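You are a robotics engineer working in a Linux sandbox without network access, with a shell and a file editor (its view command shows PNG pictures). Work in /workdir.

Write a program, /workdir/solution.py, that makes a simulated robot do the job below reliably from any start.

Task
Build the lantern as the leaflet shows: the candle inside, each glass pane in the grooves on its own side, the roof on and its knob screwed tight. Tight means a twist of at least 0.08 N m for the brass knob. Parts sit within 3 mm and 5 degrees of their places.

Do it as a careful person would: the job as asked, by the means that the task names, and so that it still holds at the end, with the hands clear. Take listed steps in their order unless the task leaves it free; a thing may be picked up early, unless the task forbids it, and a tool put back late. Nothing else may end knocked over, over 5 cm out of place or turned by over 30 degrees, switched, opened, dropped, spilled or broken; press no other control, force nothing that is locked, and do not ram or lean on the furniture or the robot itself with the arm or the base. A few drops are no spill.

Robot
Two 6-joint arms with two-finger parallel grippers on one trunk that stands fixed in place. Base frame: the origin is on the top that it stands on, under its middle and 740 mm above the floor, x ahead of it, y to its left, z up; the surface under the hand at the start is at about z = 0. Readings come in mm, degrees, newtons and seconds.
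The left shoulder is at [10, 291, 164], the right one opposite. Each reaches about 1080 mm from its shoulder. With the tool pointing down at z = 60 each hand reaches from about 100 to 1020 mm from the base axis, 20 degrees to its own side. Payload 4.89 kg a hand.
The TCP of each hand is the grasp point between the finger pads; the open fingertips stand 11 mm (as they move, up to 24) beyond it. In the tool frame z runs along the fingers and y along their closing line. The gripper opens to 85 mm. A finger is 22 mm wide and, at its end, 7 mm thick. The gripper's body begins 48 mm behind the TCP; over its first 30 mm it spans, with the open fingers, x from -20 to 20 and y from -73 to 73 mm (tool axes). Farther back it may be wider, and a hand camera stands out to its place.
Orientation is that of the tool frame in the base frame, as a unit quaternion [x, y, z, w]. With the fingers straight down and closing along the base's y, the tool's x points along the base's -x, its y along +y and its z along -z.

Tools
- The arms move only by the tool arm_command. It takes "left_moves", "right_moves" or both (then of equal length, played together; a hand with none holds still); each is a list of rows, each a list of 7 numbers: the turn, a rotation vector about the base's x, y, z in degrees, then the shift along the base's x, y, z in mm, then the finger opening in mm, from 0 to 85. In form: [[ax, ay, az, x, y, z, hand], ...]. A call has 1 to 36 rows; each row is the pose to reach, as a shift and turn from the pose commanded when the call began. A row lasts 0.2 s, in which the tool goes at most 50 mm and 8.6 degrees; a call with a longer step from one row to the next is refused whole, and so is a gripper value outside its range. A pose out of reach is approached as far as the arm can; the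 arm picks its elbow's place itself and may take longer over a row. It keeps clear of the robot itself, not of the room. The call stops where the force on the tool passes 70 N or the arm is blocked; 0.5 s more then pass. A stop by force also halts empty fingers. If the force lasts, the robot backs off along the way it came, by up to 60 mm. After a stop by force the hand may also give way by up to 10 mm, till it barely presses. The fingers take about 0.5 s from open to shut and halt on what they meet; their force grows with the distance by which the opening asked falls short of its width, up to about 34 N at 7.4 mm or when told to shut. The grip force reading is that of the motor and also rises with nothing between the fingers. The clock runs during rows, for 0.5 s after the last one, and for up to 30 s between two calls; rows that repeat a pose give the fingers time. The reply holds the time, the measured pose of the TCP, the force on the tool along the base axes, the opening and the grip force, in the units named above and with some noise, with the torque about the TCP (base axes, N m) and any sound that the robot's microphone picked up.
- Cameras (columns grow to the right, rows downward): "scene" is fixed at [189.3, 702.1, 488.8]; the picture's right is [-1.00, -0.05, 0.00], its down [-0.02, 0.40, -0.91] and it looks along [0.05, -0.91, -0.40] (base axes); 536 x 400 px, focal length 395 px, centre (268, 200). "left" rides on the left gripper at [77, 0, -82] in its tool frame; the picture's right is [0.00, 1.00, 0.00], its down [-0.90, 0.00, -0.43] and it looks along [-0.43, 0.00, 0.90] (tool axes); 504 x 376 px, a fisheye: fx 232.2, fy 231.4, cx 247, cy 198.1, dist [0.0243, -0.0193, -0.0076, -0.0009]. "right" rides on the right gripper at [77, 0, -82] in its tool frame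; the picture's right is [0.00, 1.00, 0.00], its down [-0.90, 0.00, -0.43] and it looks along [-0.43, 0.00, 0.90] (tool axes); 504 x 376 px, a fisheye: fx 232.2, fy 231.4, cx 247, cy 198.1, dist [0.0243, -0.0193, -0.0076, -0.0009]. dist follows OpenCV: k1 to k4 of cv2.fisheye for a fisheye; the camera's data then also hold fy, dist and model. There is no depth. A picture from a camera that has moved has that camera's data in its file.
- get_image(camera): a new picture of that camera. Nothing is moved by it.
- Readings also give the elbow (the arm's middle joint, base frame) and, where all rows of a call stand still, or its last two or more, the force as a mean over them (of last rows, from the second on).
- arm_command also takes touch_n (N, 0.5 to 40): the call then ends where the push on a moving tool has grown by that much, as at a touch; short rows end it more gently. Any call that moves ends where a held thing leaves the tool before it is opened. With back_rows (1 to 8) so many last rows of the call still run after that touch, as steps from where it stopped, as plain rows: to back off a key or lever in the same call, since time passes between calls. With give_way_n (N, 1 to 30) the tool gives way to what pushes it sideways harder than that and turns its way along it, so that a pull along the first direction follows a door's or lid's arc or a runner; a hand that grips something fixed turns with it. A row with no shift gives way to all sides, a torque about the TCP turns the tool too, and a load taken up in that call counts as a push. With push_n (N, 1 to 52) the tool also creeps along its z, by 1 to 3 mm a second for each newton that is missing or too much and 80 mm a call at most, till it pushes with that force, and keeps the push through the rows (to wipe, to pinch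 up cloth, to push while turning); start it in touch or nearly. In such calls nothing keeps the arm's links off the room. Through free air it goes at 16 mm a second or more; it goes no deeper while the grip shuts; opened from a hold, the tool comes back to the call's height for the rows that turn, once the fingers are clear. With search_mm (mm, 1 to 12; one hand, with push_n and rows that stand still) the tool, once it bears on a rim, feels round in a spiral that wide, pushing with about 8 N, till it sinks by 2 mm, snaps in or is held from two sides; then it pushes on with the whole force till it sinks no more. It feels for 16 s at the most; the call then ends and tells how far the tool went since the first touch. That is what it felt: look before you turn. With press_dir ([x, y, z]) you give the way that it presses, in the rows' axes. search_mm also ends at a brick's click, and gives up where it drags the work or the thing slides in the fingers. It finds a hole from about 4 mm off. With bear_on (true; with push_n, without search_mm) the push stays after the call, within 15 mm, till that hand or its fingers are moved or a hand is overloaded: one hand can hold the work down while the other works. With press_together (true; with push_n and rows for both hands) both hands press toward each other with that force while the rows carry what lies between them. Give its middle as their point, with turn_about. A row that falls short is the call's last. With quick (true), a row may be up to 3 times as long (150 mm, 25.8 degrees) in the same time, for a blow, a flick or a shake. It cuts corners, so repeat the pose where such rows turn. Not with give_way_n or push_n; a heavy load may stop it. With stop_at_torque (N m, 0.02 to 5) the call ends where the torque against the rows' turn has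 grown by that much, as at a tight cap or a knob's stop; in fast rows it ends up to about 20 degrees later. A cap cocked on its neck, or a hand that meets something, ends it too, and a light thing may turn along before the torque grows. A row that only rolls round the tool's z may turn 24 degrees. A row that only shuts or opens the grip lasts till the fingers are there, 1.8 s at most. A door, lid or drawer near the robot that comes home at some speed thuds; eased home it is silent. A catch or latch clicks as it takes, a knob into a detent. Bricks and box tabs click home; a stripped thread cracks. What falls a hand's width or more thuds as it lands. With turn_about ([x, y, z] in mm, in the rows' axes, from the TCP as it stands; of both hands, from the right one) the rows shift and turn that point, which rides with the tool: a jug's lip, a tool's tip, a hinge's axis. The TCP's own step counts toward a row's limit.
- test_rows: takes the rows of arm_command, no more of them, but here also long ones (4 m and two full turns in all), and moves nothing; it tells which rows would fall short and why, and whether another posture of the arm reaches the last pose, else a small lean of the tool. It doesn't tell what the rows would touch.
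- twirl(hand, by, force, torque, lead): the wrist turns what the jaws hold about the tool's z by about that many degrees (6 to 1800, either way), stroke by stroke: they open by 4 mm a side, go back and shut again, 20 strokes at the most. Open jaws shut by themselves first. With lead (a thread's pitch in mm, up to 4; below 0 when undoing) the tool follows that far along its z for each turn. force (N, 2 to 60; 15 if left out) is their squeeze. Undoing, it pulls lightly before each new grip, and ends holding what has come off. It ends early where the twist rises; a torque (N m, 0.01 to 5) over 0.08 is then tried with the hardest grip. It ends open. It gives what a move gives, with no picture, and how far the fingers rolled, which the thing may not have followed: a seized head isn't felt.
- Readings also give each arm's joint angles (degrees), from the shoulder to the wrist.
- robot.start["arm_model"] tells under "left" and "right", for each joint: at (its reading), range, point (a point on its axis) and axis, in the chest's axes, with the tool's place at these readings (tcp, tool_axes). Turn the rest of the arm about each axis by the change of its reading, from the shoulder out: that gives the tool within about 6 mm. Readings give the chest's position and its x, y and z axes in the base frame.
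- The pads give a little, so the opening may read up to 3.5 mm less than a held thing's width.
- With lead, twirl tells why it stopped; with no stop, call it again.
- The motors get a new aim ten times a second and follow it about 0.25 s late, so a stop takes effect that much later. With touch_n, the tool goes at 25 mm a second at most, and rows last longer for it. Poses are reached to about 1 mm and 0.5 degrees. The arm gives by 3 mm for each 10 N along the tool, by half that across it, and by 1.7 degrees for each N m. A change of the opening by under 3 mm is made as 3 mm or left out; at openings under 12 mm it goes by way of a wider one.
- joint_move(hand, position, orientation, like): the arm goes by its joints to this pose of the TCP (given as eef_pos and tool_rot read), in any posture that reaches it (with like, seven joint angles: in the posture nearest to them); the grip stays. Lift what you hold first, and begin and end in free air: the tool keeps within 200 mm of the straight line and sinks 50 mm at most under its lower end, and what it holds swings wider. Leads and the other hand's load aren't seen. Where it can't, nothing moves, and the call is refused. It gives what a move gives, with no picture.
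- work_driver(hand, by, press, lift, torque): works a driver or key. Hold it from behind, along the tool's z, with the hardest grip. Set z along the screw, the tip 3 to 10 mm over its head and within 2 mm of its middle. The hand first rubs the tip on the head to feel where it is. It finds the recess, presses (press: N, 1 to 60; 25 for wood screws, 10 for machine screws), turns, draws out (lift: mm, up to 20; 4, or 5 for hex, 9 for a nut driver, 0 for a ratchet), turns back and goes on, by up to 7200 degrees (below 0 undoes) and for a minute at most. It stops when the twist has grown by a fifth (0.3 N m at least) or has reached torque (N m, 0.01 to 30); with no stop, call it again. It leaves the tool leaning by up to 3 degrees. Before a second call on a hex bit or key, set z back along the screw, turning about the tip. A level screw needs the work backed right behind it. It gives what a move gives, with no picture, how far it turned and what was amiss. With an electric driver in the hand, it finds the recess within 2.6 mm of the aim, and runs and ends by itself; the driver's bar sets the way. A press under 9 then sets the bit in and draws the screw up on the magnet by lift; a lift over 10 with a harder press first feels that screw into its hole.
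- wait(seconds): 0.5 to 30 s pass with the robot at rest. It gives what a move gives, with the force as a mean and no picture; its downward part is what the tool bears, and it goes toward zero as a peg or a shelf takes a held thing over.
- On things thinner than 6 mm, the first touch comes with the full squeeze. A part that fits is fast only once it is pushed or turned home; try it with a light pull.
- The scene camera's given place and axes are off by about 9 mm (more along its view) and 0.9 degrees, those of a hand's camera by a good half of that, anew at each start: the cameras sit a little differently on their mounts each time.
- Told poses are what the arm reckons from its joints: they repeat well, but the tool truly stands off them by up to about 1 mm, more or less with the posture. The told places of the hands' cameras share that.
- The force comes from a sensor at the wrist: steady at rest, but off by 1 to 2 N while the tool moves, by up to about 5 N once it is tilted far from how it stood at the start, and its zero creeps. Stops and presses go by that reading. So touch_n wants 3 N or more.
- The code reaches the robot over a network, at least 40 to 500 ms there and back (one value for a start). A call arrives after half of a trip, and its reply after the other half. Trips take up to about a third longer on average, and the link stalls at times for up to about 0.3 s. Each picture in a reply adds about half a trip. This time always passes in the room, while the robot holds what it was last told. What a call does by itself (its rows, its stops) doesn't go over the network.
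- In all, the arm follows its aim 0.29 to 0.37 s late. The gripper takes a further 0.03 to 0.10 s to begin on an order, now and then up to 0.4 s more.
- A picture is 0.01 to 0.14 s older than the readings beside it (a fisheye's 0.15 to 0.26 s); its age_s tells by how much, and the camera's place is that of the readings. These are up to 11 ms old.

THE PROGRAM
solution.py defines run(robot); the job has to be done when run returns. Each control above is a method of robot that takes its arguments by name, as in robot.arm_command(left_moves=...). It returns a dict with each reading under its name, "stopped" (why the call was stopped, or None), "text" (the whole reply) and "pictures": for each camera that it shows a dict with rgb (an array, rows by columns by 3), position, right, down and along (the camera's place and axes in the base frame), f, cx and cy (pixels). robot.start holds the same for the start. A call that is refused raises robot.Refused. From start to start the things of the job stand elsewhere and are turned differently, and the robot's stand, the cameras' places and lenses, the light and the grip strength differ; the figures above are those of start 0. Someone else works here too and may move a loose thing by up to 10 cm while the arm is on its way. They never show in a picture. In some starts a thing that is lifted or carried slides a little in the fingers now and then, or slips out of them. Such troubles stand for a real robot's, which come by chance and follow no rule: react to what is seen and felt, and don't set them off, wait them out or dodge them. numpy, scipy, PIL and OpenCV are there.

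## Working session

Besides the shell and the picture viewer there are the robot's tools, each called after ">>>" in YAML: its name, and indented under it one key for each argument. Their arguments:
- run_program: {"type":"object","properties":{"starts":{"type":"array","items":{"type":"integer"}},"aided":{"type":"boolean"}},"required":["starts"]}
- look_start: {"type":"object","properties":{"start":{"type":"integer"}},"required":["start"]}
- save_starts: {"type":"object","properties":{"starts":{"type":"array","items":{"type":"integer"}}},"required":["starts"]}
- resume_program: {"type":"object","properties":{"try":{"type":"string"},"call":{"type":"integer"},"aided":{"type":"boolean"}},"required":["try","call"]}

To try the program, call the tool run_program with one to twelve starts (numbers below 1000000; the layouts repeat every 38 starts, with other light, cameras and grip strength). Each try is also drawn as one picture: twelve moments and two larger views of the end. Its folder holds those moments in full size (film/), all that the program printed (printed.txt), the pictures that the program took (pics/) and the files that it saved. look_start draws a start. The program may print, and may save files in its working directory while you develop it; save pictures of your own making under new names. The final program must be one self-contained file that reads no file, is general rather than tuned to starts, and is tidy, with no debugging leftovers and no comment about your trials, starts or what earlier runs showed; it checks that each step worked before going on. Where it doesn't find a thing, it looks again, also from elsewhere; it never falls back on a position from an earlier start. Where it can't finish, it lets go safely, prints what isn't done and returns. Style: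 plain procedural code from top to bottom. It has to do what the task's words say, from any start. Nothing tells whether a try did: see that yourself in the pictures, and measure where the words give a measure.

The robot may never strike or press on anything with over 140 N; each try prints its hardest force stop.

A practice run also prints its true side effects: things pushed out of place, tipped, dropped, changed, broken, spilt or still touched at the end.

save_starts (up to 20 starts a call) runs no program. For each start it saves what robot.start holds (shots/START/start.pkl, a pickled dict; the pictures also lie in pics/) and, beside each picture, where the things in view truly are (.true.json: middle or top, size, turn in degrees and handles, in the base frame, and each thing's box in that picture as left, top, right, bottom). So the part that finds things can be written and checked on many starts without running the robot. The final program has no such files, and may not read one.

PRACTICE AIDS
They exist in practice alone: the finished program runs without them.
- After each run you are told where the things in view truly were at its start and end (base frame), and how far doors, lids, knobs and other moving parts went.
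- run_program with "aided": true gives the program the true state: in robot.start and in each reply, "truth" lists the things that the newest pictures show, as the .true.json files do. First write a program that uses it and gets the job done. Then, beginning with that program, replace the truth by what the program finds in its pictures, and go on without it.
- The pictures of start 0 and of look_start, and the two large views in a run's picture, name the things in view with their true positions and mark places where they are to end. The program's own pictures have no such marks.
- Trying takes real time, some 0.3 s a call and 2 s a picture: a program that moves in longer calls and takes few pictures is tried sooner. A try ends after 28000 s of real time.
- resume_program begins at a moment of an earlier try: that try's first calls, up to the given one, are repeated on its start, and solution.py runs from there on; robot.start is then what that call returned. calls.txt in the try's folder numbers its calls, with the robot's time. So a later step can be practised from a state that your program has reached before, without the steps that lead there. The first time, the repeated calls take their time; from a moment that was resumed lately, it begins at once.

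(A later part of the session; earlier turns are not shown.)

```bash
cd /workdir; ls runs/018_start10 | head -20; grep -v "^fit" runs/018_start10/log.txt | head -100 | cut -c1-220
```

```text
calls.txt
film
film.png
log.txt
pics
printed.txt
solution.py
state112.pkl
state146.pkl
state180.pkl
state210.pkl
state240.pkl
state355.pkl
state384.pkl
state419.pkl
state454.pkl
state482.pkl
state54.pkl
state84.pkl
v001.pkl
[18] cal [ 1.94 -3.17  3.7  -0.09  0.26 -0.11  0.24  0.51  0.57 -0.09 -0.03  0.14] 1308
[34] cal [ 0.58  0.11  3.49 -0.13  0.39 -0.24  0.15  0.06 -0.39 -0.25  0.09 -0.02] 967
[54] FIND [1, 2, 3, 4, 5, 6, 7, 8, 9, 10, 11, 12, 13, 14, 15]
[54]   found base score 0.78 moved 2.2 q0.81 [262.16   1.23   0.  ] y79.16 l[0. 0.] | err [ 0.2  0.2 -0. ] yaw 0.2 tilt 0
[54]   found roof score 0.95 moved 6.5 q0.83 [ 232.05 -245.19    0.  ] y3.36 l[0. 0.] | err [ 0.1 -0.2  0. ] yaw 0.4 tilt 0
[54]   found red score 0.82 moved 2.0 q0.47 [187.24 262.11   6.  ] y70.26 l[ 1.75 -0.63] | err [ 0.9  0.5 -0. ] yaw 0.3 tilt 2
[54]   found red score 0.82 moved 1.8 q0.53 [186.81 265.41   0.  ] y70.04 l[ 1.34 -0.49] | err [ 0.1  3.9 -6. ] yaw 0.0 tilt 2
[54]   found yellow score 0.60 moved 7.5 q0.62 [388.21 300.55   6.  ] y83.48 l[-2.9   0.29] | err [-0.5 -2.2 -0.1] yaw -1.5 tilt 2
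[54]   found yellow score 0.60 moved 3.4 q0.62 [390.7  305.88   0.  ] y84.80 l[-2.08  0.19] | err [ 2.7  3.1 -6. ] yaw -0.2 tilt 2
[54]   found green score 0.72 moved 3.6 q0.66 [225.43 369.49   6.  ] y70.65 l[ 2.21 -0.79] | err [ 0.5  0.7 -0. ] yaw 0.6 tilt 2
[54]   found green score 0.72 moved 1.9 q0.58 [226.37 371.09   0.  ] y70.72 l[ 1.04 -0.37] | err [ 0.3  2.7 -6. ] yaw 0.7 tilt 2
[54]   found blue score 0.75 moved 1.0 q0.65 [379.38 191.27   6.  ] y84.92 l[ 1.06 -0.09] | err [ 2.4  2.2 -0. ] yaw -0.1 tilt 2
[54]   found blue score 0.75 moved 5.0 q0.45 [383.93 195.1    0.  ] y84.82 l[-0.13  0.01] | err [ 5.8  6.1 -6. ] yaw -0.2 tilt 2
[54]   found post 1 score 0.81 moved 1.6 q0.65 [ 399.48 -294.53    6.  ] y18.96 l[0. 0.] | err [-0.5 -0.5  0. ] yaw -1.0 tilt 0
[54]   found post 1 score 0.81 moved 1.1 q0.62 [ 400.21 -294.88    0.  ] y19.27 l[0. 0.] | err [ 0.2 -0.9 -6. ] yaw -0.7 tilt 0
[54]   found post 2 score 0.79 moved 6.4 q0.54 [ 383.33 -249.49    6.  ] y21.44 l[0. 0.] | err [ 0.3 -0.5  0. ] yaw 1.4 tilt 0
[54]   found post 2 score 0.79 moved 7.1 q0.51 [ 384.5  -249.55    0.  ] y24.29 l[0. 0.] | err [ 1.5 -0.6 -6. ] yaw 4.3 tilt 0
[54]   found post 3 score 0.79 moved 3.6 q0.53 [ 349.79 -159.11    6.  ] y19.31 l[0. 0.] | err [-0.2 -0.1  0. ] yaw -0.7 tilt 0
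[54]   found post 3 score 0.79 moved 4.0 q0.49 [ 350.22 -159.28    0.  ] y21.67 l[0. 0.] | err [ 0.2 -0.3 -6. ] yaw 1.7 tilt 0
[54]   found post 4 score 0.74 moved 7.5 q0.63 [ 366.07 -204.34    6.  ] y17.66 l[0. 0.] | err [-0.9 -0.3  0. ] yaw -2.3 tilt 0
[54]   found post 4 score 0.74 moved 7.6 q0.50 [ 366.32 -204.27    0.  ] y22.09 l[0. 0.] | err [-0.7 -0.3 -6. ] yaw 2.1 tilt 0
[54]   found candle score 0.96 moved 1.8 q0.88 [380.04  26.18   0.  ] y0.00 l[0. 0.] | err [0.  0.2 0. ] yaw 0.0 tilt 0
[54]   found knob score 0.91 moved 1.1 q0.72 [403.17 -44.65   0.  ] y0.00 l[0. 0.] | err [0.2 0.4 0. ] yaw 0.0 tilt 0
[54] missing []
[54] TAKE candle cpu 36
[58]   found candle score 0.91 moved 0.8 q0.91 [379.68  25.5    0.  ] y0.00 l[0. 0.] | err [-0.3 -0.5  0. ] yaw 0.0 tilt 0
[58]   fit candle v[16] s2 q[0.9] d[ 0.   -0.01  0.  ] r[0. 0. 0.] [379.68  25.49   0.  ] y0.00 l[0. 0.] | err [-0.3 -0.5  0. ] yaw 0.0 tilt 0
[62]   fit candle v[16, 17] s3 q[0.89 0.03] d[ 0.02 -0.    0.  ] r[0. 0. 0.] [379.7   25.49   0.  ] y0.00 l[0. 0.] | err [-0.3 -0.5  0. ] yaw 0.0 tilt 0
[62] PRINT candle: the candle is not where it was
[62] STOCK r t122.8 p[379.8, 25.7, 82.9] F[0.2, -0.2, 0.1] T[0.03, 0.01, 0.01] gap 58.0 None
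[84] FIND [18, 19, 20, 21, 22]
[84]   found base score 0.72 moved 2.3 q1.00 [262.02   1.06   0.  ] y79.17 l[0. 0.] | err [ 0.   0.1 -0. ] yaw 0.2 tilt 0
[84]   found roof score 0.92 moved 1.8 q0.92 [ 232.38 -245.77    0.  ] y3.49 l[0. 0.] | err [ 0.4 -0.8  0. ] yaw 0.5 tilt 0
[84]   found red score 0.55 moved 2.7 q0.80 [185.35 264.69   6.  ] y70.78 l[ 2.16 -0.77] | err [-0.6  3.  -0. ] yaw 0.8 tilt 2
[84]   found red score 0.55 moved 3.4 q0.65 [184.99 265.64   0.  ] y71.42 l[ 2.21 -0.77] | err [-0.9  3.9 -6. ] yaw 1.4 tilt 2
[84]   found yellow score 0.40 moved 3.3 q0.75 [385.12 300.85   6.  ] y87.05 l[ 0.23 -0.02] | err [-0.7 -2.2 -0. ] yaw 2.1 tilt 2
[84]   found yellow score 0.40 moved 3.7 q0.71 [384.72 300.39   0.  ] y86.88 l[ 0.5  -0.04] | err [-0.8 -2.6 -6. ] yaw 1.9 tilt 2
[84]   found green score 0.52 moved 5.5 q0.95 [224.59 370.51   6.  ] y70.40 l[ 1.89 -0.68] | err [-0.6  1.9 -0. ] yaw 0.4 tilt 2
[84]   found green score 0.52 moved 5.3 q0.93 [225.03 370.82   0.  ] y71.33 l[ 1.08 -0.38] | err [-1.   2.5 -6. ] yaw 1.3 tilt 2
[84]   found blue score 0.60 moved 4.3 q0.86 [376.21 190.01   6.  ] y84.68 l[ 1.96 -0.18] | err [ 0.1  0.8 -0. ] yaw -0.3 tilt 2
[84]   found blue score 0.60 moved 4.9 q0.66 [375.34 190.37   0.  ] y84.87 l[ 2.72 -0.24] | err [-0.1  1.1 -6.1] yaw -0.1 tilt 2
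[84]   found post 1 score 0.82 moved 7.1 q0.68 [ 382.92 -249.44    6.  ] y19.89 l[0. 0.] | err [-0.1 -0.4 -0. ] yaw -0.1 tilt 0
[84]   found post 1 score 0.82 moved 7.3 q0.64 [ 383.14 -249.47    0.  ] y19.80 l[0. 0.] | err [ 0.1 -0.5 -6. ] yaw -0.2 tilt 0
[84]   found post 2 score 0.79 moved 6.2 q0.71 [ 366.19 -204.14    6.  ] y20.02 l[0. 0.] | err [-0.8 -0.1  0. ] yaw 0.0 tilt 0
[84]   found post 2 score 0.79 moved 6.2 q0.71 [ 366.18 -203.99    0.  ] y21.60 l[0. 0.] | err [-0.8  0.  -6. ] yaw 1.6 tilt 0
[84]   found post 3 score 0.78 moved 5.2 q0.85 [ 349.65 -159.1     6.  ] y20.61 l[0. 0.] | err [-0.3 -0.1 -0. ] yaw 0.6 tilt 0
[84]   found post 3 score 0.78 moved 5.3 q0.72 [ 349.76 -158.97    0.  ] y18.70 l[0. 0.] | err [-0.2  0.  -6. ] yaw -1.3 tilt 0
[84]   found post 4 score 0.75 moved 1.7 q0.92 [ 399.39 -294.42    6.  ] y21.05 l[0. 0.] | err [-0.6 -0.4  0. ] yaw 1.1 tilt 0
[84]   found post 4 score 0.75 moved 1.4 q0.85 [ 399.61 -294.66    0.  ] y22.27 l[0. 0.] | err [-0.4 -0.7 -6. ] yaw 2.3 tilt 0
[84]   found candle score 0.88 moved 2.3 q0.85 [429.9    2.76   0.  ] y0.00 l[0. 0.] | err [-0.1 -0.2  0. ] yaw 0.0 tilt 0
[84]   found knob score 0.85 moved 1.3 q0.79 [403.16 -45.03   0.  ] y0.00 l[0. 0.] | err [ 0.2 -0.   0. ] yaw 0.0 tilt 0
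[84] missing []
[84] TAKE candle cpu 50
[88]   found candle score 0.85 moved 0.3 q0.86 [429.79   3.08   0.  ] y0.00 l[0. 0.] | err [-0.2  0.1  0. ] yaw 0.0 tilt 0
[88]   fit candle v[23] s2 q[0.88] d[0.01 0.   0.  ] r[0. 0. 0.] [429.8    3.08   0.  ] y0.00 l[0. 0.] | err [-0.2  0.1  0. ] yaw 0.0 tilt 0
[92]   fit candle v[23, 24] s3 q[0.86 0.98] d[-0.06  0.11  0.  ] r[0. 0. 0.] [429.73   3.19   0.  ] y0.00 l[0. 0.] | err [-0.3  0.2  0. ] yaw 0.0 tilt 0
[97]   fit candle v[25] s0.4 q[0.84] d[0.43 0.61 0.14] r[ 0.11 -0.05  0.  ] [430.03   3.36   0.13] y0.05 l[-0.06 -0.05] | err [0.  0.3 0.1] yaw 0.0 tilt 0
[97]   fit candle v[25] s3 q[0.85] d[ 0.95  0.8  -0.58] r[ 0.07 -0.06  0.  ] [430.55   3.55  -0.58] y0.05 l[-0.06 -0.01] | err [ 0.5  0.5 -0.6] yaw 0.0 tilt 0
[98] PUT right grip [-0.46 -0.56 30.56] y-165.18 l[-0.05 -0.11]
[102]   fit candle v[26] s0.4 q[0.66] d[ 0.08  0.01 -0.02] r[-0.01  0.02 -0.  ] [316.09 -25.33 163.59] y-40.92 l[0.21 0.02] | err [ 0.2 -0.3  0.6] yaw 0.0 tilt 0
[102]   fit candle v[26] s3 q[0.67] d[ 0.46  0.12 -0.6 ] r[-0.14  0.07  0.  ] [316.45 -25.49 163.01] y-40.92 l[0.34 0.09] | err [ 0.5 -0.5  0. ] yaw 0.0 tilt 0
[102]   fit base v[26] s4 q[1.] d[ 0.31 -0.04  0.  ] r[0.   0.   0.01] [262.12   1.36   0.  ] y79.18 l[0. 0.] | err [ 0.1  0.4 -0. ] yaw 0.2 tilt 0
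[106]   fit candle v[27] s0.4 q[0.69] d[ 0.06 -0.07 -0.01] r[-0.03 -0.01 -0.  ] [261.64   1.17  43.92] y-40.92 l[0.2  0.05] | err [-0.3  0.2  0.9] yaw 0.0 tilt 0
[106]   fit candle v[27] s3 q[0.69] d[ 0.23 -0.08 -0.2 ] r[-0.94 -0.3  -0.  ] [261.76   1.05  43.72] y-40.91 l[0.58 0.92] | err [-0.1  0.3  0.7] yaw 0.0 tilt 0
[106]   fit base v[27] s1.0 q[1.] d[0.14 0.02 0.  ] r[ 0.    0.   -0.01] [262.12   1.5    0.  ] y79.17 l[0. 0.] | err [ 0.1  0.5 -0. ] yaw 0.2 tilt 0
[108]   peck candle off [-0.07 -0.23 11.01] rot [-0.13  0.11 -0.11] -> above 0.2 r t193.6 p[261.6, 1.7, 52.8] F[0.1, -0.2, 0.4] T[0.04, 0.01, 0.01] gap 36.5
[112]   fit candle v[28] s2 q[0.73] d[-0.49 -0.5   0.  ] r[ 0.  0. -0.] [261.42   1.44  22.  ] y-40.83 l[0. 0.] | err [-0.6 -0.6 -0. ] yaw 0.0 tilt 0
[112] TAKE post 1 cpu 51
[116]   found post 1 score 0.85 moved 1.0 q0.97 [ 383.24 -248.47    6.  ] y22.06 l[0. 0.] | err [ 0.2  0.5 -0. ] yaw 2.1 tilt 0
[116]   fit post 1 v[29] s2 q[0.97] d[0. 0. 0.] r[0.   0.   0.02] [ 383.24 -248.46    6.  ] y22.08 l[0. 0.] | err [ 0.2  0.5 -0. ] yaw 2.1 tilt 0
[120]   fit post 1 v[29, 30] s3 q[0.95 0.83] d[-0.28 -0.18  0.  ] r[ 0.    0.   -0.69] [ 383.05 -248.74    6.  ] y21.39 l[0. 0.] | err [ 0.   0.3 -0. ] yaw 1.4 tilt 0
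[120]   grooves [0.1  4.42 0.64 0.08]
[125]   fit post 1 v[31] s0.4 q[0.56] d[ 0.02 -0.44 -0.03] r[-0.02  0.   -0.12] [ 383.57 -248.17    5.6 ] y111.14 l[-0.08 -0.18] | err [ 0.5  0.6 -0.4] yaw 0.1 tilt 0
[125]   fit post 1 v[31] s3 q[0.66] d[-0.06  0.48 -0.04] r[0.68 0.03 0.29] [ 382.73 -248.57    5.59] y111.55 l[0.57 0.1 ] | err [ 0.4  0.5 -0.4] yaw 0.5 tilt 0
[126] PUT right grip [  0.27   0.39 118.63] y0.12 l[-0.09  0.02]
[130]   fit post 1 v[32] s0.4 q[0.92] d[-1.07  0.19 -0.04] r[ 0.15  0.46 -0.05] [321.69  -9.19 164.02] y169.31 l[-0.42  0.06] | err [-0.8 -0.1  0. ] yaw 0.3 tilt 0
[130]   fit post 1 v[32] s3 q[0.9] d[-1.42  0.33 -0.23] r[ 0.28  0.56 -0.22] [322.01  -9.38 163.82] y169.14 l[-0.5   0.21] | err [-0.6 -0.1 -0.2] yaw 0.1 tilt 0
[130]   fit base v[32] s4 q[0.97] d[-0.49 -0.06  0.  ] r[0.   0.   0.04] [262.08   1.     0.  ] y79.21 l[0. 0.] | err [ 0.1  0.  -0. ] yaw 0.2 tilt 0
[134]   fit post 1 v[33] s0.4 q[0.81] d[-0.19 -0.06 -0.01] r[-0.02  0.07 -0.01] [314.7   36.51  87.12] y169.27 l[-0.16 -0.14] | err [-0.5  0.3 -0.9] yaw 0.3 tilt 0
[134]   fit post 1 v[33] s3 q[0.77] d[ 1.11 -0.03  3.54] r[-0.01 -1.15 -0.09] [313.41  36.7   90.66] y169.19 l[ 1.04 -0.36] | err [-0.4  0.3  2.7] yaw 0.2 tilt 0
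[134]   fit base v[33] s1.0 q[1.] d[ 0.2  -0.23  0.  ] r[ 0.   0.  -0.1] [262.35   1.16   0.  ] y79.11 l[0. 0.] | err [ 0.3  0.2 -0. ] yaw 0.1 tilt 0
[142]   peck post 1 off [-0.11 -0.09 21.62] rot [-0.22  0.18  0.16] -> above 0.2 r t238.4 p[314.4, 36.7, 122.9] F[0.3, 0.2, 0.7] T[-0.03, 0.02, 0.0] gap 15.9
[146]   fit post 1 v[34] s2 q[0.99] d[ 1.45 -0.17  0.  ] r[0.   0.   0.51] [313.65  37.29   4.  ] y169.62 l[0. 0.] | err [-1.3  0.3 -0. ] yaw 0.6 tilt 0
[146] TAKE post 2 cpu 53
[150]   found post 2 score 0.85 moved 0.6 q0.85 [ 366.78 -204.22    6.  ] y19.96 l[0. 0.] | err [-0.2 -0.2  0. ] yaw -0.0 tilt 0
[150]   fit post 2 v[35] s2 q[0.86] d[0. 0. 0.] r[0. 0. 0.] [ 366.78 -204.22    6.  ] y19.96 l[0. 0.] | err [-0.2 -0.2 -0. ] yaw -0.0 tilt 0
[154]   fit post 2 v[35, 36] s3 q[0.86 0.92] d[-0.21 -0.07  0.  ] r[0.   0.   0.78] [ 366.61 -204.36    6.  ] y20.75 l[0. 0.] | err [-0.4 -0.4 -0. ] yaw 0.7 tilt 0
[154]   grooves [0.14 0.06 0.68 0.95]
[159]   fit post 2 v[37] s0.4 q[0.78] d[-0.71  0.14  0.12] r[-0.02  0.12 -0.07] [ 366.47 -204.36    5.59] y-159.37 l[ 0.08 -0.16] | err [ 0.6 -0.5 -0.4] yaw 0.6 tilt 0
[159]   fit post 2 v[37] s3 q[0.65] d[ 0.29 -0.95  0.22] r[-0.49 -0.61 -0.21] [ 365.15 -203.7     5.7 ] y-159.50 l[ 0.93 -0.35] | err [ 0.2 -0.1 -0.3] yaw 0.5 tilt 0
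[160] PUT right grip [  0.46   0.23 117.88] y-89.93 l[0.12 0.08]
[164]   fit post 2 v[38] s0.4 q[0.86] d[ 0.32  0.4  -0.01] r[ 0.18 -0.22 -0.02] [320.  -10.6 163. ] y-101.21 l[0.13 0.38] | err [ 0.2 -0.2 -0. ] yaw 0.8 tilt 0
[164]   fit post 2 v[38] s3 q[0.69] d[0.46 0.41 0.2 ] r[ 0.32 -0.37  0.06] [319.98 -10.73 163.21] y-101.13 l[0.03 0.55] | err [ 0.  -0.1  0.2] yaw 0.9 tilt 0
[164]   fit base v[38] s4 q[0.94] d[-0.04  0.68  0.  ] r[0.   0.   0.15] [261.67   1.25   0.  ] y79.26 l[0. 0.] | err [-0.3  0.2 -0. ] yaw 0.3 tilt 0
[168]   fit post 2 v[39] s0.4 q[0.74] d[ 0.02  0.05 -0.02] r[ 0.05 -0.01 -0.04] [224.98  53.31  86.04] y-100.82 l[0.05 0.06] | err [0.  0.4 0. ] yaw 0.2 tilt 0
[168]   fit post 2 v[39] s3 q[0.69] d[ 0.08 -0.14  0.51] r[ 0.25 -0.01 -0.38] [224.79  53.29  86.57] y-101.16 l[-0.14  0.1 ] | err [-0.4  0.4  0.6] yaw -0.2 tilt 0
[168]   fit base v[39] s1.0 q[1.] d[-0.15 -0.25  0.  ] r[ 0.    0.   -0.16] [261.89   1.05   0.  ] y79.10 l[0. 0.] | err [-0.1  0.1 -0. ] yaw 0.1 tilt 0
[176]   peck post 2 off [-0.06 -0.34 21.49] rot [ 0.03 -0.11  0.1 ] -> above 0.1 r t282.6 p[226.4, 53.5, 122.0] F[0.4, 0.1, 0.7] T[0.01, 0.03, 0.01] gap 15.9
[180]   fit post 2 v[40] s2 q[0.84] d[ 0.05 -0.23  0.  ] r[ 0.    0.   -0.34] [225.97  53.74   4.  ] y-101.24 l[0. 0.] | err [-0.  -0.3 -0. ] yaw -0.2 tilt 0
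[180] TAKE post 3 cpu 54
```

```bash
cd /workdir; for s in 10 50 51 52 53 54; do echo "=== $s"; grep -E "TAKE|peck|PRINT|STOP|EXTRA|END" runs/018_start$s/log.txt | awk '/TAKE red/{f=1} f' | cut -c1-175 | awk '/peck/{n++; if(n>4) next} /TAKE/{n=0} {print}' | head -36; done
```

```text
=== 10
[240] TAKE red cpu 57
[271]   peck red off [  0.26  -0.35 115.41] rot [ 0.06 -0.01 -0.08] -> above 112.2 r t406.8 p[306.3, -6.0, 236.5] F[0.2, -0.4, 0.4] T[0.1, 0.01, 0.0] gap 2.9
[280]   peck red off [  0.34   0.91 115.41] rot [ 0.05  0.15 -0.08] -> above 112.2 r t417.3 p[305.2, -6.2, 236.5] F[0.3, -0.5, 1.2] T[0.12, 0.06, 0.0] gap 2.9
[289]   peck red off [  1.     0.63 116.31] rot [ 0.05  0.15 -0.08] -> above 112.2 r t428.0 p[305.1, -5.5, 236.5] F[0.4, -0.5, 0.9] T[0.11, 0.06, 0.0] gap 2.9
[292]   peck red off [  0.69  -0.45 116.11] rot [ 0.05  0.15 -0.08] -> above 112.3 r t432.2 p[306.4, -6.1, 236.6] F[0.5, -0.3, 1.1] T[0.1, 0.07, -0.01] gap 2.9
[355] TAKE yellow cpu 60
[380]   peck yellow off [ -0.02   0.01 115.38] rot [0.04 0.11 0.27] -> above 0.1 r t563.3 p[269.1, 46.3, 124.1] F[-0.2, 0.2, 1.4] T[-0.02, -0.01, 0.01] gap 2.9
[384] TAKE green cpu 61
[415]   peck green off [ -0.6    0.15 115.89] rot [ 0.23  0.02 -0.25] -> above -0.1 r t612.3 p[217.2, 9.4, 124.2] F[0.9, 0.3, 1.0] T[-0.03, 0.09, 0.01] gap 2.9
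[419] TAKE blue cpu 62
[450]   peck blue off [  0.33   0.12 115.61] rot [-0.34 -0.09 -0.1 ] -> above 0.0 r t660.9 p[252.4, -42.2, 124.1] F[0.5, 0.0, 0.9] T[-0.01, 0.05, 0.01] gap 2.9
[454] TAKE roof cpu 64
[478]   peck roof off [ 0.09 -0.03 12.77] rot [ 0.12  0.23 -0.04] -> above -0.6 r t697.2 p[260.9, 1.8, 183.2] F[0.3, -0.3, -1.4] T[0.06, 0.02, 0.01] gap 28.1
[482] TAKE knob cpu 65
[513]   peck knob off [0.21 0.28 8.68] rot [-0.02 -0.01  0.09] -> above 2.9 r t740.1 p[261.7, 2.3, 221.2] F[0.1, -0.1, 0.5] T[0.0, 0.02, 0.03] gap 26.1
[522]   peck knob off [-1.24  0.89  9.08] rot [-0.02 -0.01  0.09] -> above 3.0 r t750.8 p[260.9, 3.3, 221.3] F[-0.1, -0.6, 1.1] T[0.07, -0.03, 0.01] gap 26.1
[527]   peck knob off [0.18 0.92 8.88] rot [-0.02 -0.01  0.09] -> above 2.8 r t757.4 p[262.0, 2.5, 221.1] F[0.4, 0.0, 0.7] T[-0.01, 0.04, 0.01] gap 26.1
[530]   peck knob off [0.9  0.09 9.38] rot [-0.02 -0.01  0.09] -> above 2.8 r t761.6 p[261.7, 1.3, 221.1] F[0.3, -0.3, 1.1] T[0.02, 0.03, 0.02] gap 26.1
[591] EXTRA twirl {'fingers rolled': 900.0, 'strokes': 6}
[605] EXTRA twirl {'fingers rolled': 900.0, 'strokes': 6}
[613] STOP twirl the twist at the wrist rose to the torque asked for
[613] EXTRA twirl {'fingers rolled': 351.0, 'strokes': 4}
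[616] END ok 1009.2 cpu 68
=== 50
[217] TAKE red cpu 44
[248]   peck red off [ -0.47   0.5  115.29] rot [0.   0.11 0.15] -> above 4.0 l t420.3 p[190.4, -108.7, 127.9] F[0.6, -0.5, 0.6] T[0.09, 0.06, 0.01] gap 2.9
[257]   peck red off [  0.65   0.57 115.89] rot [0.   0.11 0.27] -> above 3.9 l t440.3 p[190.8, -107.9, 127.8] F[0.1, -0.7, 0.5] T[-0.02, 0.01, -0.02] gap 2.9
[260]   peck red off [  0.54   0.43 116.09] rot [ 0.09 -0.35 -0.3 ] -> above 4.4 l t453.1 p[190.4, -108.4, 128.3] F[-0.3, -0.5, 0.3] T[0.04, 0.0, 0.02] gap 2.9
[263]   peck red off [  0.75  -0.27 115.69] rot [0.01 0.22 0.27] -> above 4.1 l t465.6 p[191.5, -108.9, 128.0] F[0.0, -0.3, 0.5] T[0.06, 0.07, 0.0] gap 2.9
[362] PRINT red: the red does not go in
[513] PRINT red: the red does not go in
[663] PRINT red: the red does not go in
[799] PRINT red: the red does not go in
[960] PRINT red: the red does not go in
[960] END crash Traceback (most recent call last):
    try: _run(Counted(robot)); log('END ok', state['reply']['time_s'], f"cpu {time.process_time():.0f}")
=== 51
[306] TAKE red cpu 54
[337]   peck red off [  0.58  -0.07 116.03] rot [-0.11 -0.01  0.03] -> above -0.1 r t515.2 p[345.9, 20.8, 124.2] F[1.4, 0.4, 0.4] T[-0.15, 0.07, 0.01] gap 2.9
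[341] TAKE yellow cpu 56
[371]   peck yellow off [  0.45  -0.51 115.31] rot [0.09 0.01 0.18] -> above 103.3 r t561.8 p[353.2, 81.9, 228.3] F[-0.5, 1.5, 0.3] T[-0.25, -0.11, 0.02] gap 2.9
[374]   peck yellow off [ -0.18   0.77 115.51] rot [0.09 0.01 0.18] -> above 103.4 r t567.0 p[353.7, 82.8, 228.4] F[0.3, 1.1, 0.8] T[-0.2, 0.01, 0.02] gap 2.9
[383]   peck yellow off [  0.34   0.65 115.71] rot [ 0.1   0.01 -0.33] -> above 103.1 r t579.2 p[353.8, 82.6, 228.1] F[0.5, 1.9, 0.8] T[-0.29, 0.03, 0.01] gap 2.9
[386]   peck yellow off [  0.7   -0.2  116.41] rot [0.09 0.01 0.18] -> above 103.0 r t584.3 p[353.5, 81.9, 228.0] F[0.6, 1.1, 1.1] T[-0.18, 0.04, 0.02] gap 2.9
[477] PRINT yellow: the yellow does not go in
[622] PRINT yellow: the yellow does not go in
[771] PRINT yellow: the yellow does not go in
[907] PRINT yellow: the yellow does not go in
[991] PRINT yellow: the base is not where it was
[991] END crash Traceback (most recent call last):
    try: _run(Counted(robot)); log('END ok', state['reply']['time_s'], f"cpu {time.process_time():.0f}")
=== 52
[221] TAKE red cpu 44
[252]   peck red off [  0.08  -0.31 116.17] rot [-0.13 -0.24  0.04] -> above 0.5 r t437.1 p[236.0, 22.5, 124.4] F[-0.7, -0.5, 1.7] T[0.01, -0.08, 0.02] gap 2.8
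[256] TAKE yellow cpu 46
[288]   peck yellow off [  0.46  -0.05 115.47] rot [ 0.13 -0.    0.29] -> above 111.7 l t494.6 p[280.1, 69.0, 235.9] F[0.0, 0.2, 1.1] T[-0.02, -0.02, 0.01] gap 2.8
[293]   peck yellow off [ -0.06   0.98 115.67] rot [-0.35  0.33  0.05] -> above 112.0 l t501.8 p[282.3, 68.0, 236.2] F[-0.1, 0.6, 1.2] T[-0.12, -0.04, 0.01] gap 2.8
[303]   peck yellow off [  1.01   0.04 115.27] rot [-0.35  0.33  0.05] -> above -0.1 l t521.5 p[280.4, 67.4, 124.1] F[-2.0, 0.6, 1.4] T[-0.13, 0.12, -0.04] gap 2.8
[307] TAKE green cpu 47
[317] PRINT green: the green is not where it was
[339] TAKE green cpu 55
[372]   peck green off [  0.51   0.08 116.76] rot [ 0.16 -0.48  0.05] -> above 0.3 r t640.7 p[226.1, 112.4, 122.7] F[-0.5, 1.1, 3.9] T[-0.19, 0.05, -0.03] gap 3.2
[376] TAKE blue cpu 57
[380] PRINT blue: the blue is not where it was
[402] TAKE blue cpu 64
[428]   peck blue off [ -0.09   0.03 115.5 ] rot [ 0.27 -0.02 -0.16] -> above 4.5 r t736.2 p[188.9, 66.4, 128.3] F[-0.5, -0.4, 0.0] T[-0.01, -0.06, 0.01] gap 2.8
[437]   peck blue off [  0.12   1.11 115.8 ] rot [-0.3   0.08 -0.16] -> above 4.6 r t756.4 p[190.1, 66.6, 128.4] F[-1.3, -0.2, 0.6] T[-0.05, -0.16, 0.0] gap 2.8
[446]   peck blue off [  0.61   0.2  115.5 ] rot [ 0.27 -0.02  0.33] -> above 4.6 r t776.7 p[189.2, 65.6, 128.4] F[-1.2, -0.5, 0.5] T[0.06, -0.2, 0.01] gap 2.8
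[455]   peck blue off [  0.95  -0.82 115.5 ] rot [-0.3   0.08 -0.16] -> above 9.6 r t796.3 p[189.2, 65.7, 133.4] F[-0.7, -0.3, 0.6] T[0.02, -0.14, 0.01] gap 2.8
[537] PRINT blue: the blue does not go in
[695] PRINT blue: the blue does not go in
[782] PRINT blue: the base is not where it was
[812] PRINT blue: the right arm stopped: fell short
[812] END crash Traceback (most recent call last):
    try: _run(Counted(robot)); log('END ok', state['reply']['time_s'], f"cpu {time.process_time():.0f}")
=== 53
[239] TAKE red cpu 43
[270]   peck red off [ -0.26  -0.42 115.76] rot [-0.14 -0.18  0.08] -> above -0.0 l t524.6 p[362.6, -25.3, 123.8] F[-1.0, 0.0, 1.8] T[0.07, -0.13, 0.03] gap 2.8
[274] TAKE yellow cpu 45
[299]   peck yellow off [ -0.24   0.07 116.  ] rot [-0.19 -0.07 -0.17] -> above 11.7 l t578.3 p[330.1, 26.7, 137.9] F[-1.6, -0.7, -3.6] T[0.15, -0.17, 0.0] gap 2.8
[301] EXTRA arm_command {'heard': 'thud'}
[308]   peck yellow off [  0.57   1.03 118.72] rot [-0.1   0.17 -0.19] -> above 99.5 l t596.2 p[331.6, 27.1, 225.7] F[-1.3, -0.9, 1.2] T[0.05, -0.22, 0.01] gap 2.8
[315]   peck yellow off [  0.52   0.29 115.52] rot [-0.09  0.17  0.28] -> above 99.3 l t608.8 p[331.9, 26.1, 225.5] F[-0.9, -0.3, 1.1] T[0.02, -0.15, 0.01] gap 2.8
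[319]   peck yellow off [  0.48  -0.52 115.8 ] rot [ 0.18 -0.26  0.05] -> above 99.2 l t616.9 p[330.3, 25.2, 225.4] F[-1.2, -0.6, 1.6] T[0.07, -0.18, 0.02] gap 2.8
[345] PRINT yellow: the base is not where it was
[387] TAKE green cpu 56
[414]   peck green off [  0.    -0.01 116.04] rot [0.09 0.02 0.1 ] -> above -0.4 l t791.9 p[235.9, 2.4, 123.9] F[-0.3, -0.5, 1.6] T[0.1, -0.09, 0.0] gap 2.8
[418] TAKE blue cpu 57
[450]   peck blue off [ -0.04   0.44 115.96] rot [-0.18  0.13 -0.16] -> above -0.1 l t857.0 p[275.9, -47.5, 124.2] F[-0.3, 0.2, 1.7] T[-0.01, -0.25, -0.03] gap 2.8
[454] TAKE roof cpu 58
[485]   peck roof off [ 0.14 -0.46 12.95] rot [ 0.11  0.13 -0.05] -> above -1.8 l t917.6 p[278.3, -2.2, 183.2] F[-0.7, 0.2, -0.9] T[-0.05, -0.12, -0.01] gap 28.0
[489] TAKE knob cpu 60
[521]   peck knob off [0.44 0.17 8.18] rot [ 0.   -0.   -0.06] -> above -0.2 r t982.7 p[281.2, -1.2, 216.1] F[-1.0, -0.2, 0.5] T[-0.06, -0.19, -0.01] gap 26.0
[532] EXTRA twirl {'fingers rolled': 900.0, 'strokes': 6}
[541] EXTRA twirl {'fingers rolled': 900.0, 'strokes': 6}
[550] STOP twirl the twist at the wrist rose to the torque asked for
[550] EXTRA twirl {'fingers rolled': 323.0, 'strokes': 4}
[553] END ok 1177.1 cpu 62
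=== 54
[273] TAKE red cpu 65
[298]   peck red off [ -0.1   -0.01 115.65] rot [ 0.    0.08 -0.01] -> above -0.5 r t566.5 p[257.2, -84.9, 123.6] F[0.6, -0.2, 0.8] T[0.08, 0.06, 0.01] gap 2.7
[302] TAKE yellow cpu 67
[328]   peck yellow off [  0.28   0.04 115.88] rot [0.04 0.22 0.12] -> above -4.8 r t622.4 p[250.1, -21.9, 118.7] F[0.2, -0.7, -0.2] T[-0.09, -0.04, 0.02] gap 2.7
[332] TAKE green cpu 68
[363]   peck green off [ -0.42  -0.41 116.29] rot [-0.03 -0.29  0.06] -> above -0.7 r t684.7 p[188.1, -26.3, 124.6] F[0.3, -0.4, 1.0] T[0.09, 0.0, 0.02] gap 2.7
[367] TAKE blue cpu 70
[394]   peck blue off [  0.03   0.29 116.2 ] rot [0.1  0.22 0.37] -> above -4.8 r t741.9 p[193.6, -91.4, 119.0] F[0.4, -0.4, 0.2] T[0.03, 0.08, 0.0] gap 2.7
[398] TAKE roof cpu 71
[428]   peck roof off [ 0.08 -0.6  12.78] rot [-0.05 -0.36  0.17] -> above -1.3 r t796.4 p[221.4, -56.0, 184.0] F[0.3, -0.4, -0.8] T[0.12, 0.06, 0.03] gap 27.9
[432] TAKE knob cpu 72
[462]   peck knob off [-0.47 -0.1   8.37] rot [-0.34  0.43 -0.22] -> above 1.3 r t850.3 p[222.8, -54.9, 221.0] F[0.7, -0.7, 0.3] T[0.07, 0.1, -0.01] gap 25.5
[463] EXTRA arm_command {'heard': 'thud'}
[479] STOP twirl the jaws are shut, and hold nothing
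[479] EXTRA twirl {'fingers rolled': 0.0, 'strokes': 0}
[493] STOP twirl the jaws are shut, and hold nothing
[493] EXTRA twirl {'fingers rolled': 0.0, 'strokes': 0}
[501] STOP twirl the jaws are shut, and hold nothing
[501] EXTRA twirl {'fingers rolled': 0.0, 'strokes': 0}
[515] STOP twirl the jaws are shut, and hold nothing
[515] EXTRA twirl {'fingers rolled': 0.0, 'strokes': 0}
[529] STOP twirl the jaws are shut, and hold nothing
[529] EXTRA twirl {'fingers rolled': 0.0, 'strokes': 0}
[543] STOP twirl the jaws are shut, and hold nothing
[543] EXTRA twirl {'fingers rolled': 0.0, 'strokes': 0}
[551] STOP twirl the jaws are shut, and hold nothing
[551] EXTRA twirl {'fingers rolled': 0.0, 'strokes': 0}
[559] STOP twirl the jaws are shut, and hold nothing
[559] EXTRA twirl {'fingers rolled': 0.0, 'strokes': 0}
[560] END crash Traceback (most recent call last):
    try: _run(Counted(robot)); log('END ok', state['reply']['time_s'], f"cpu {time.process_time():.0f}")
```

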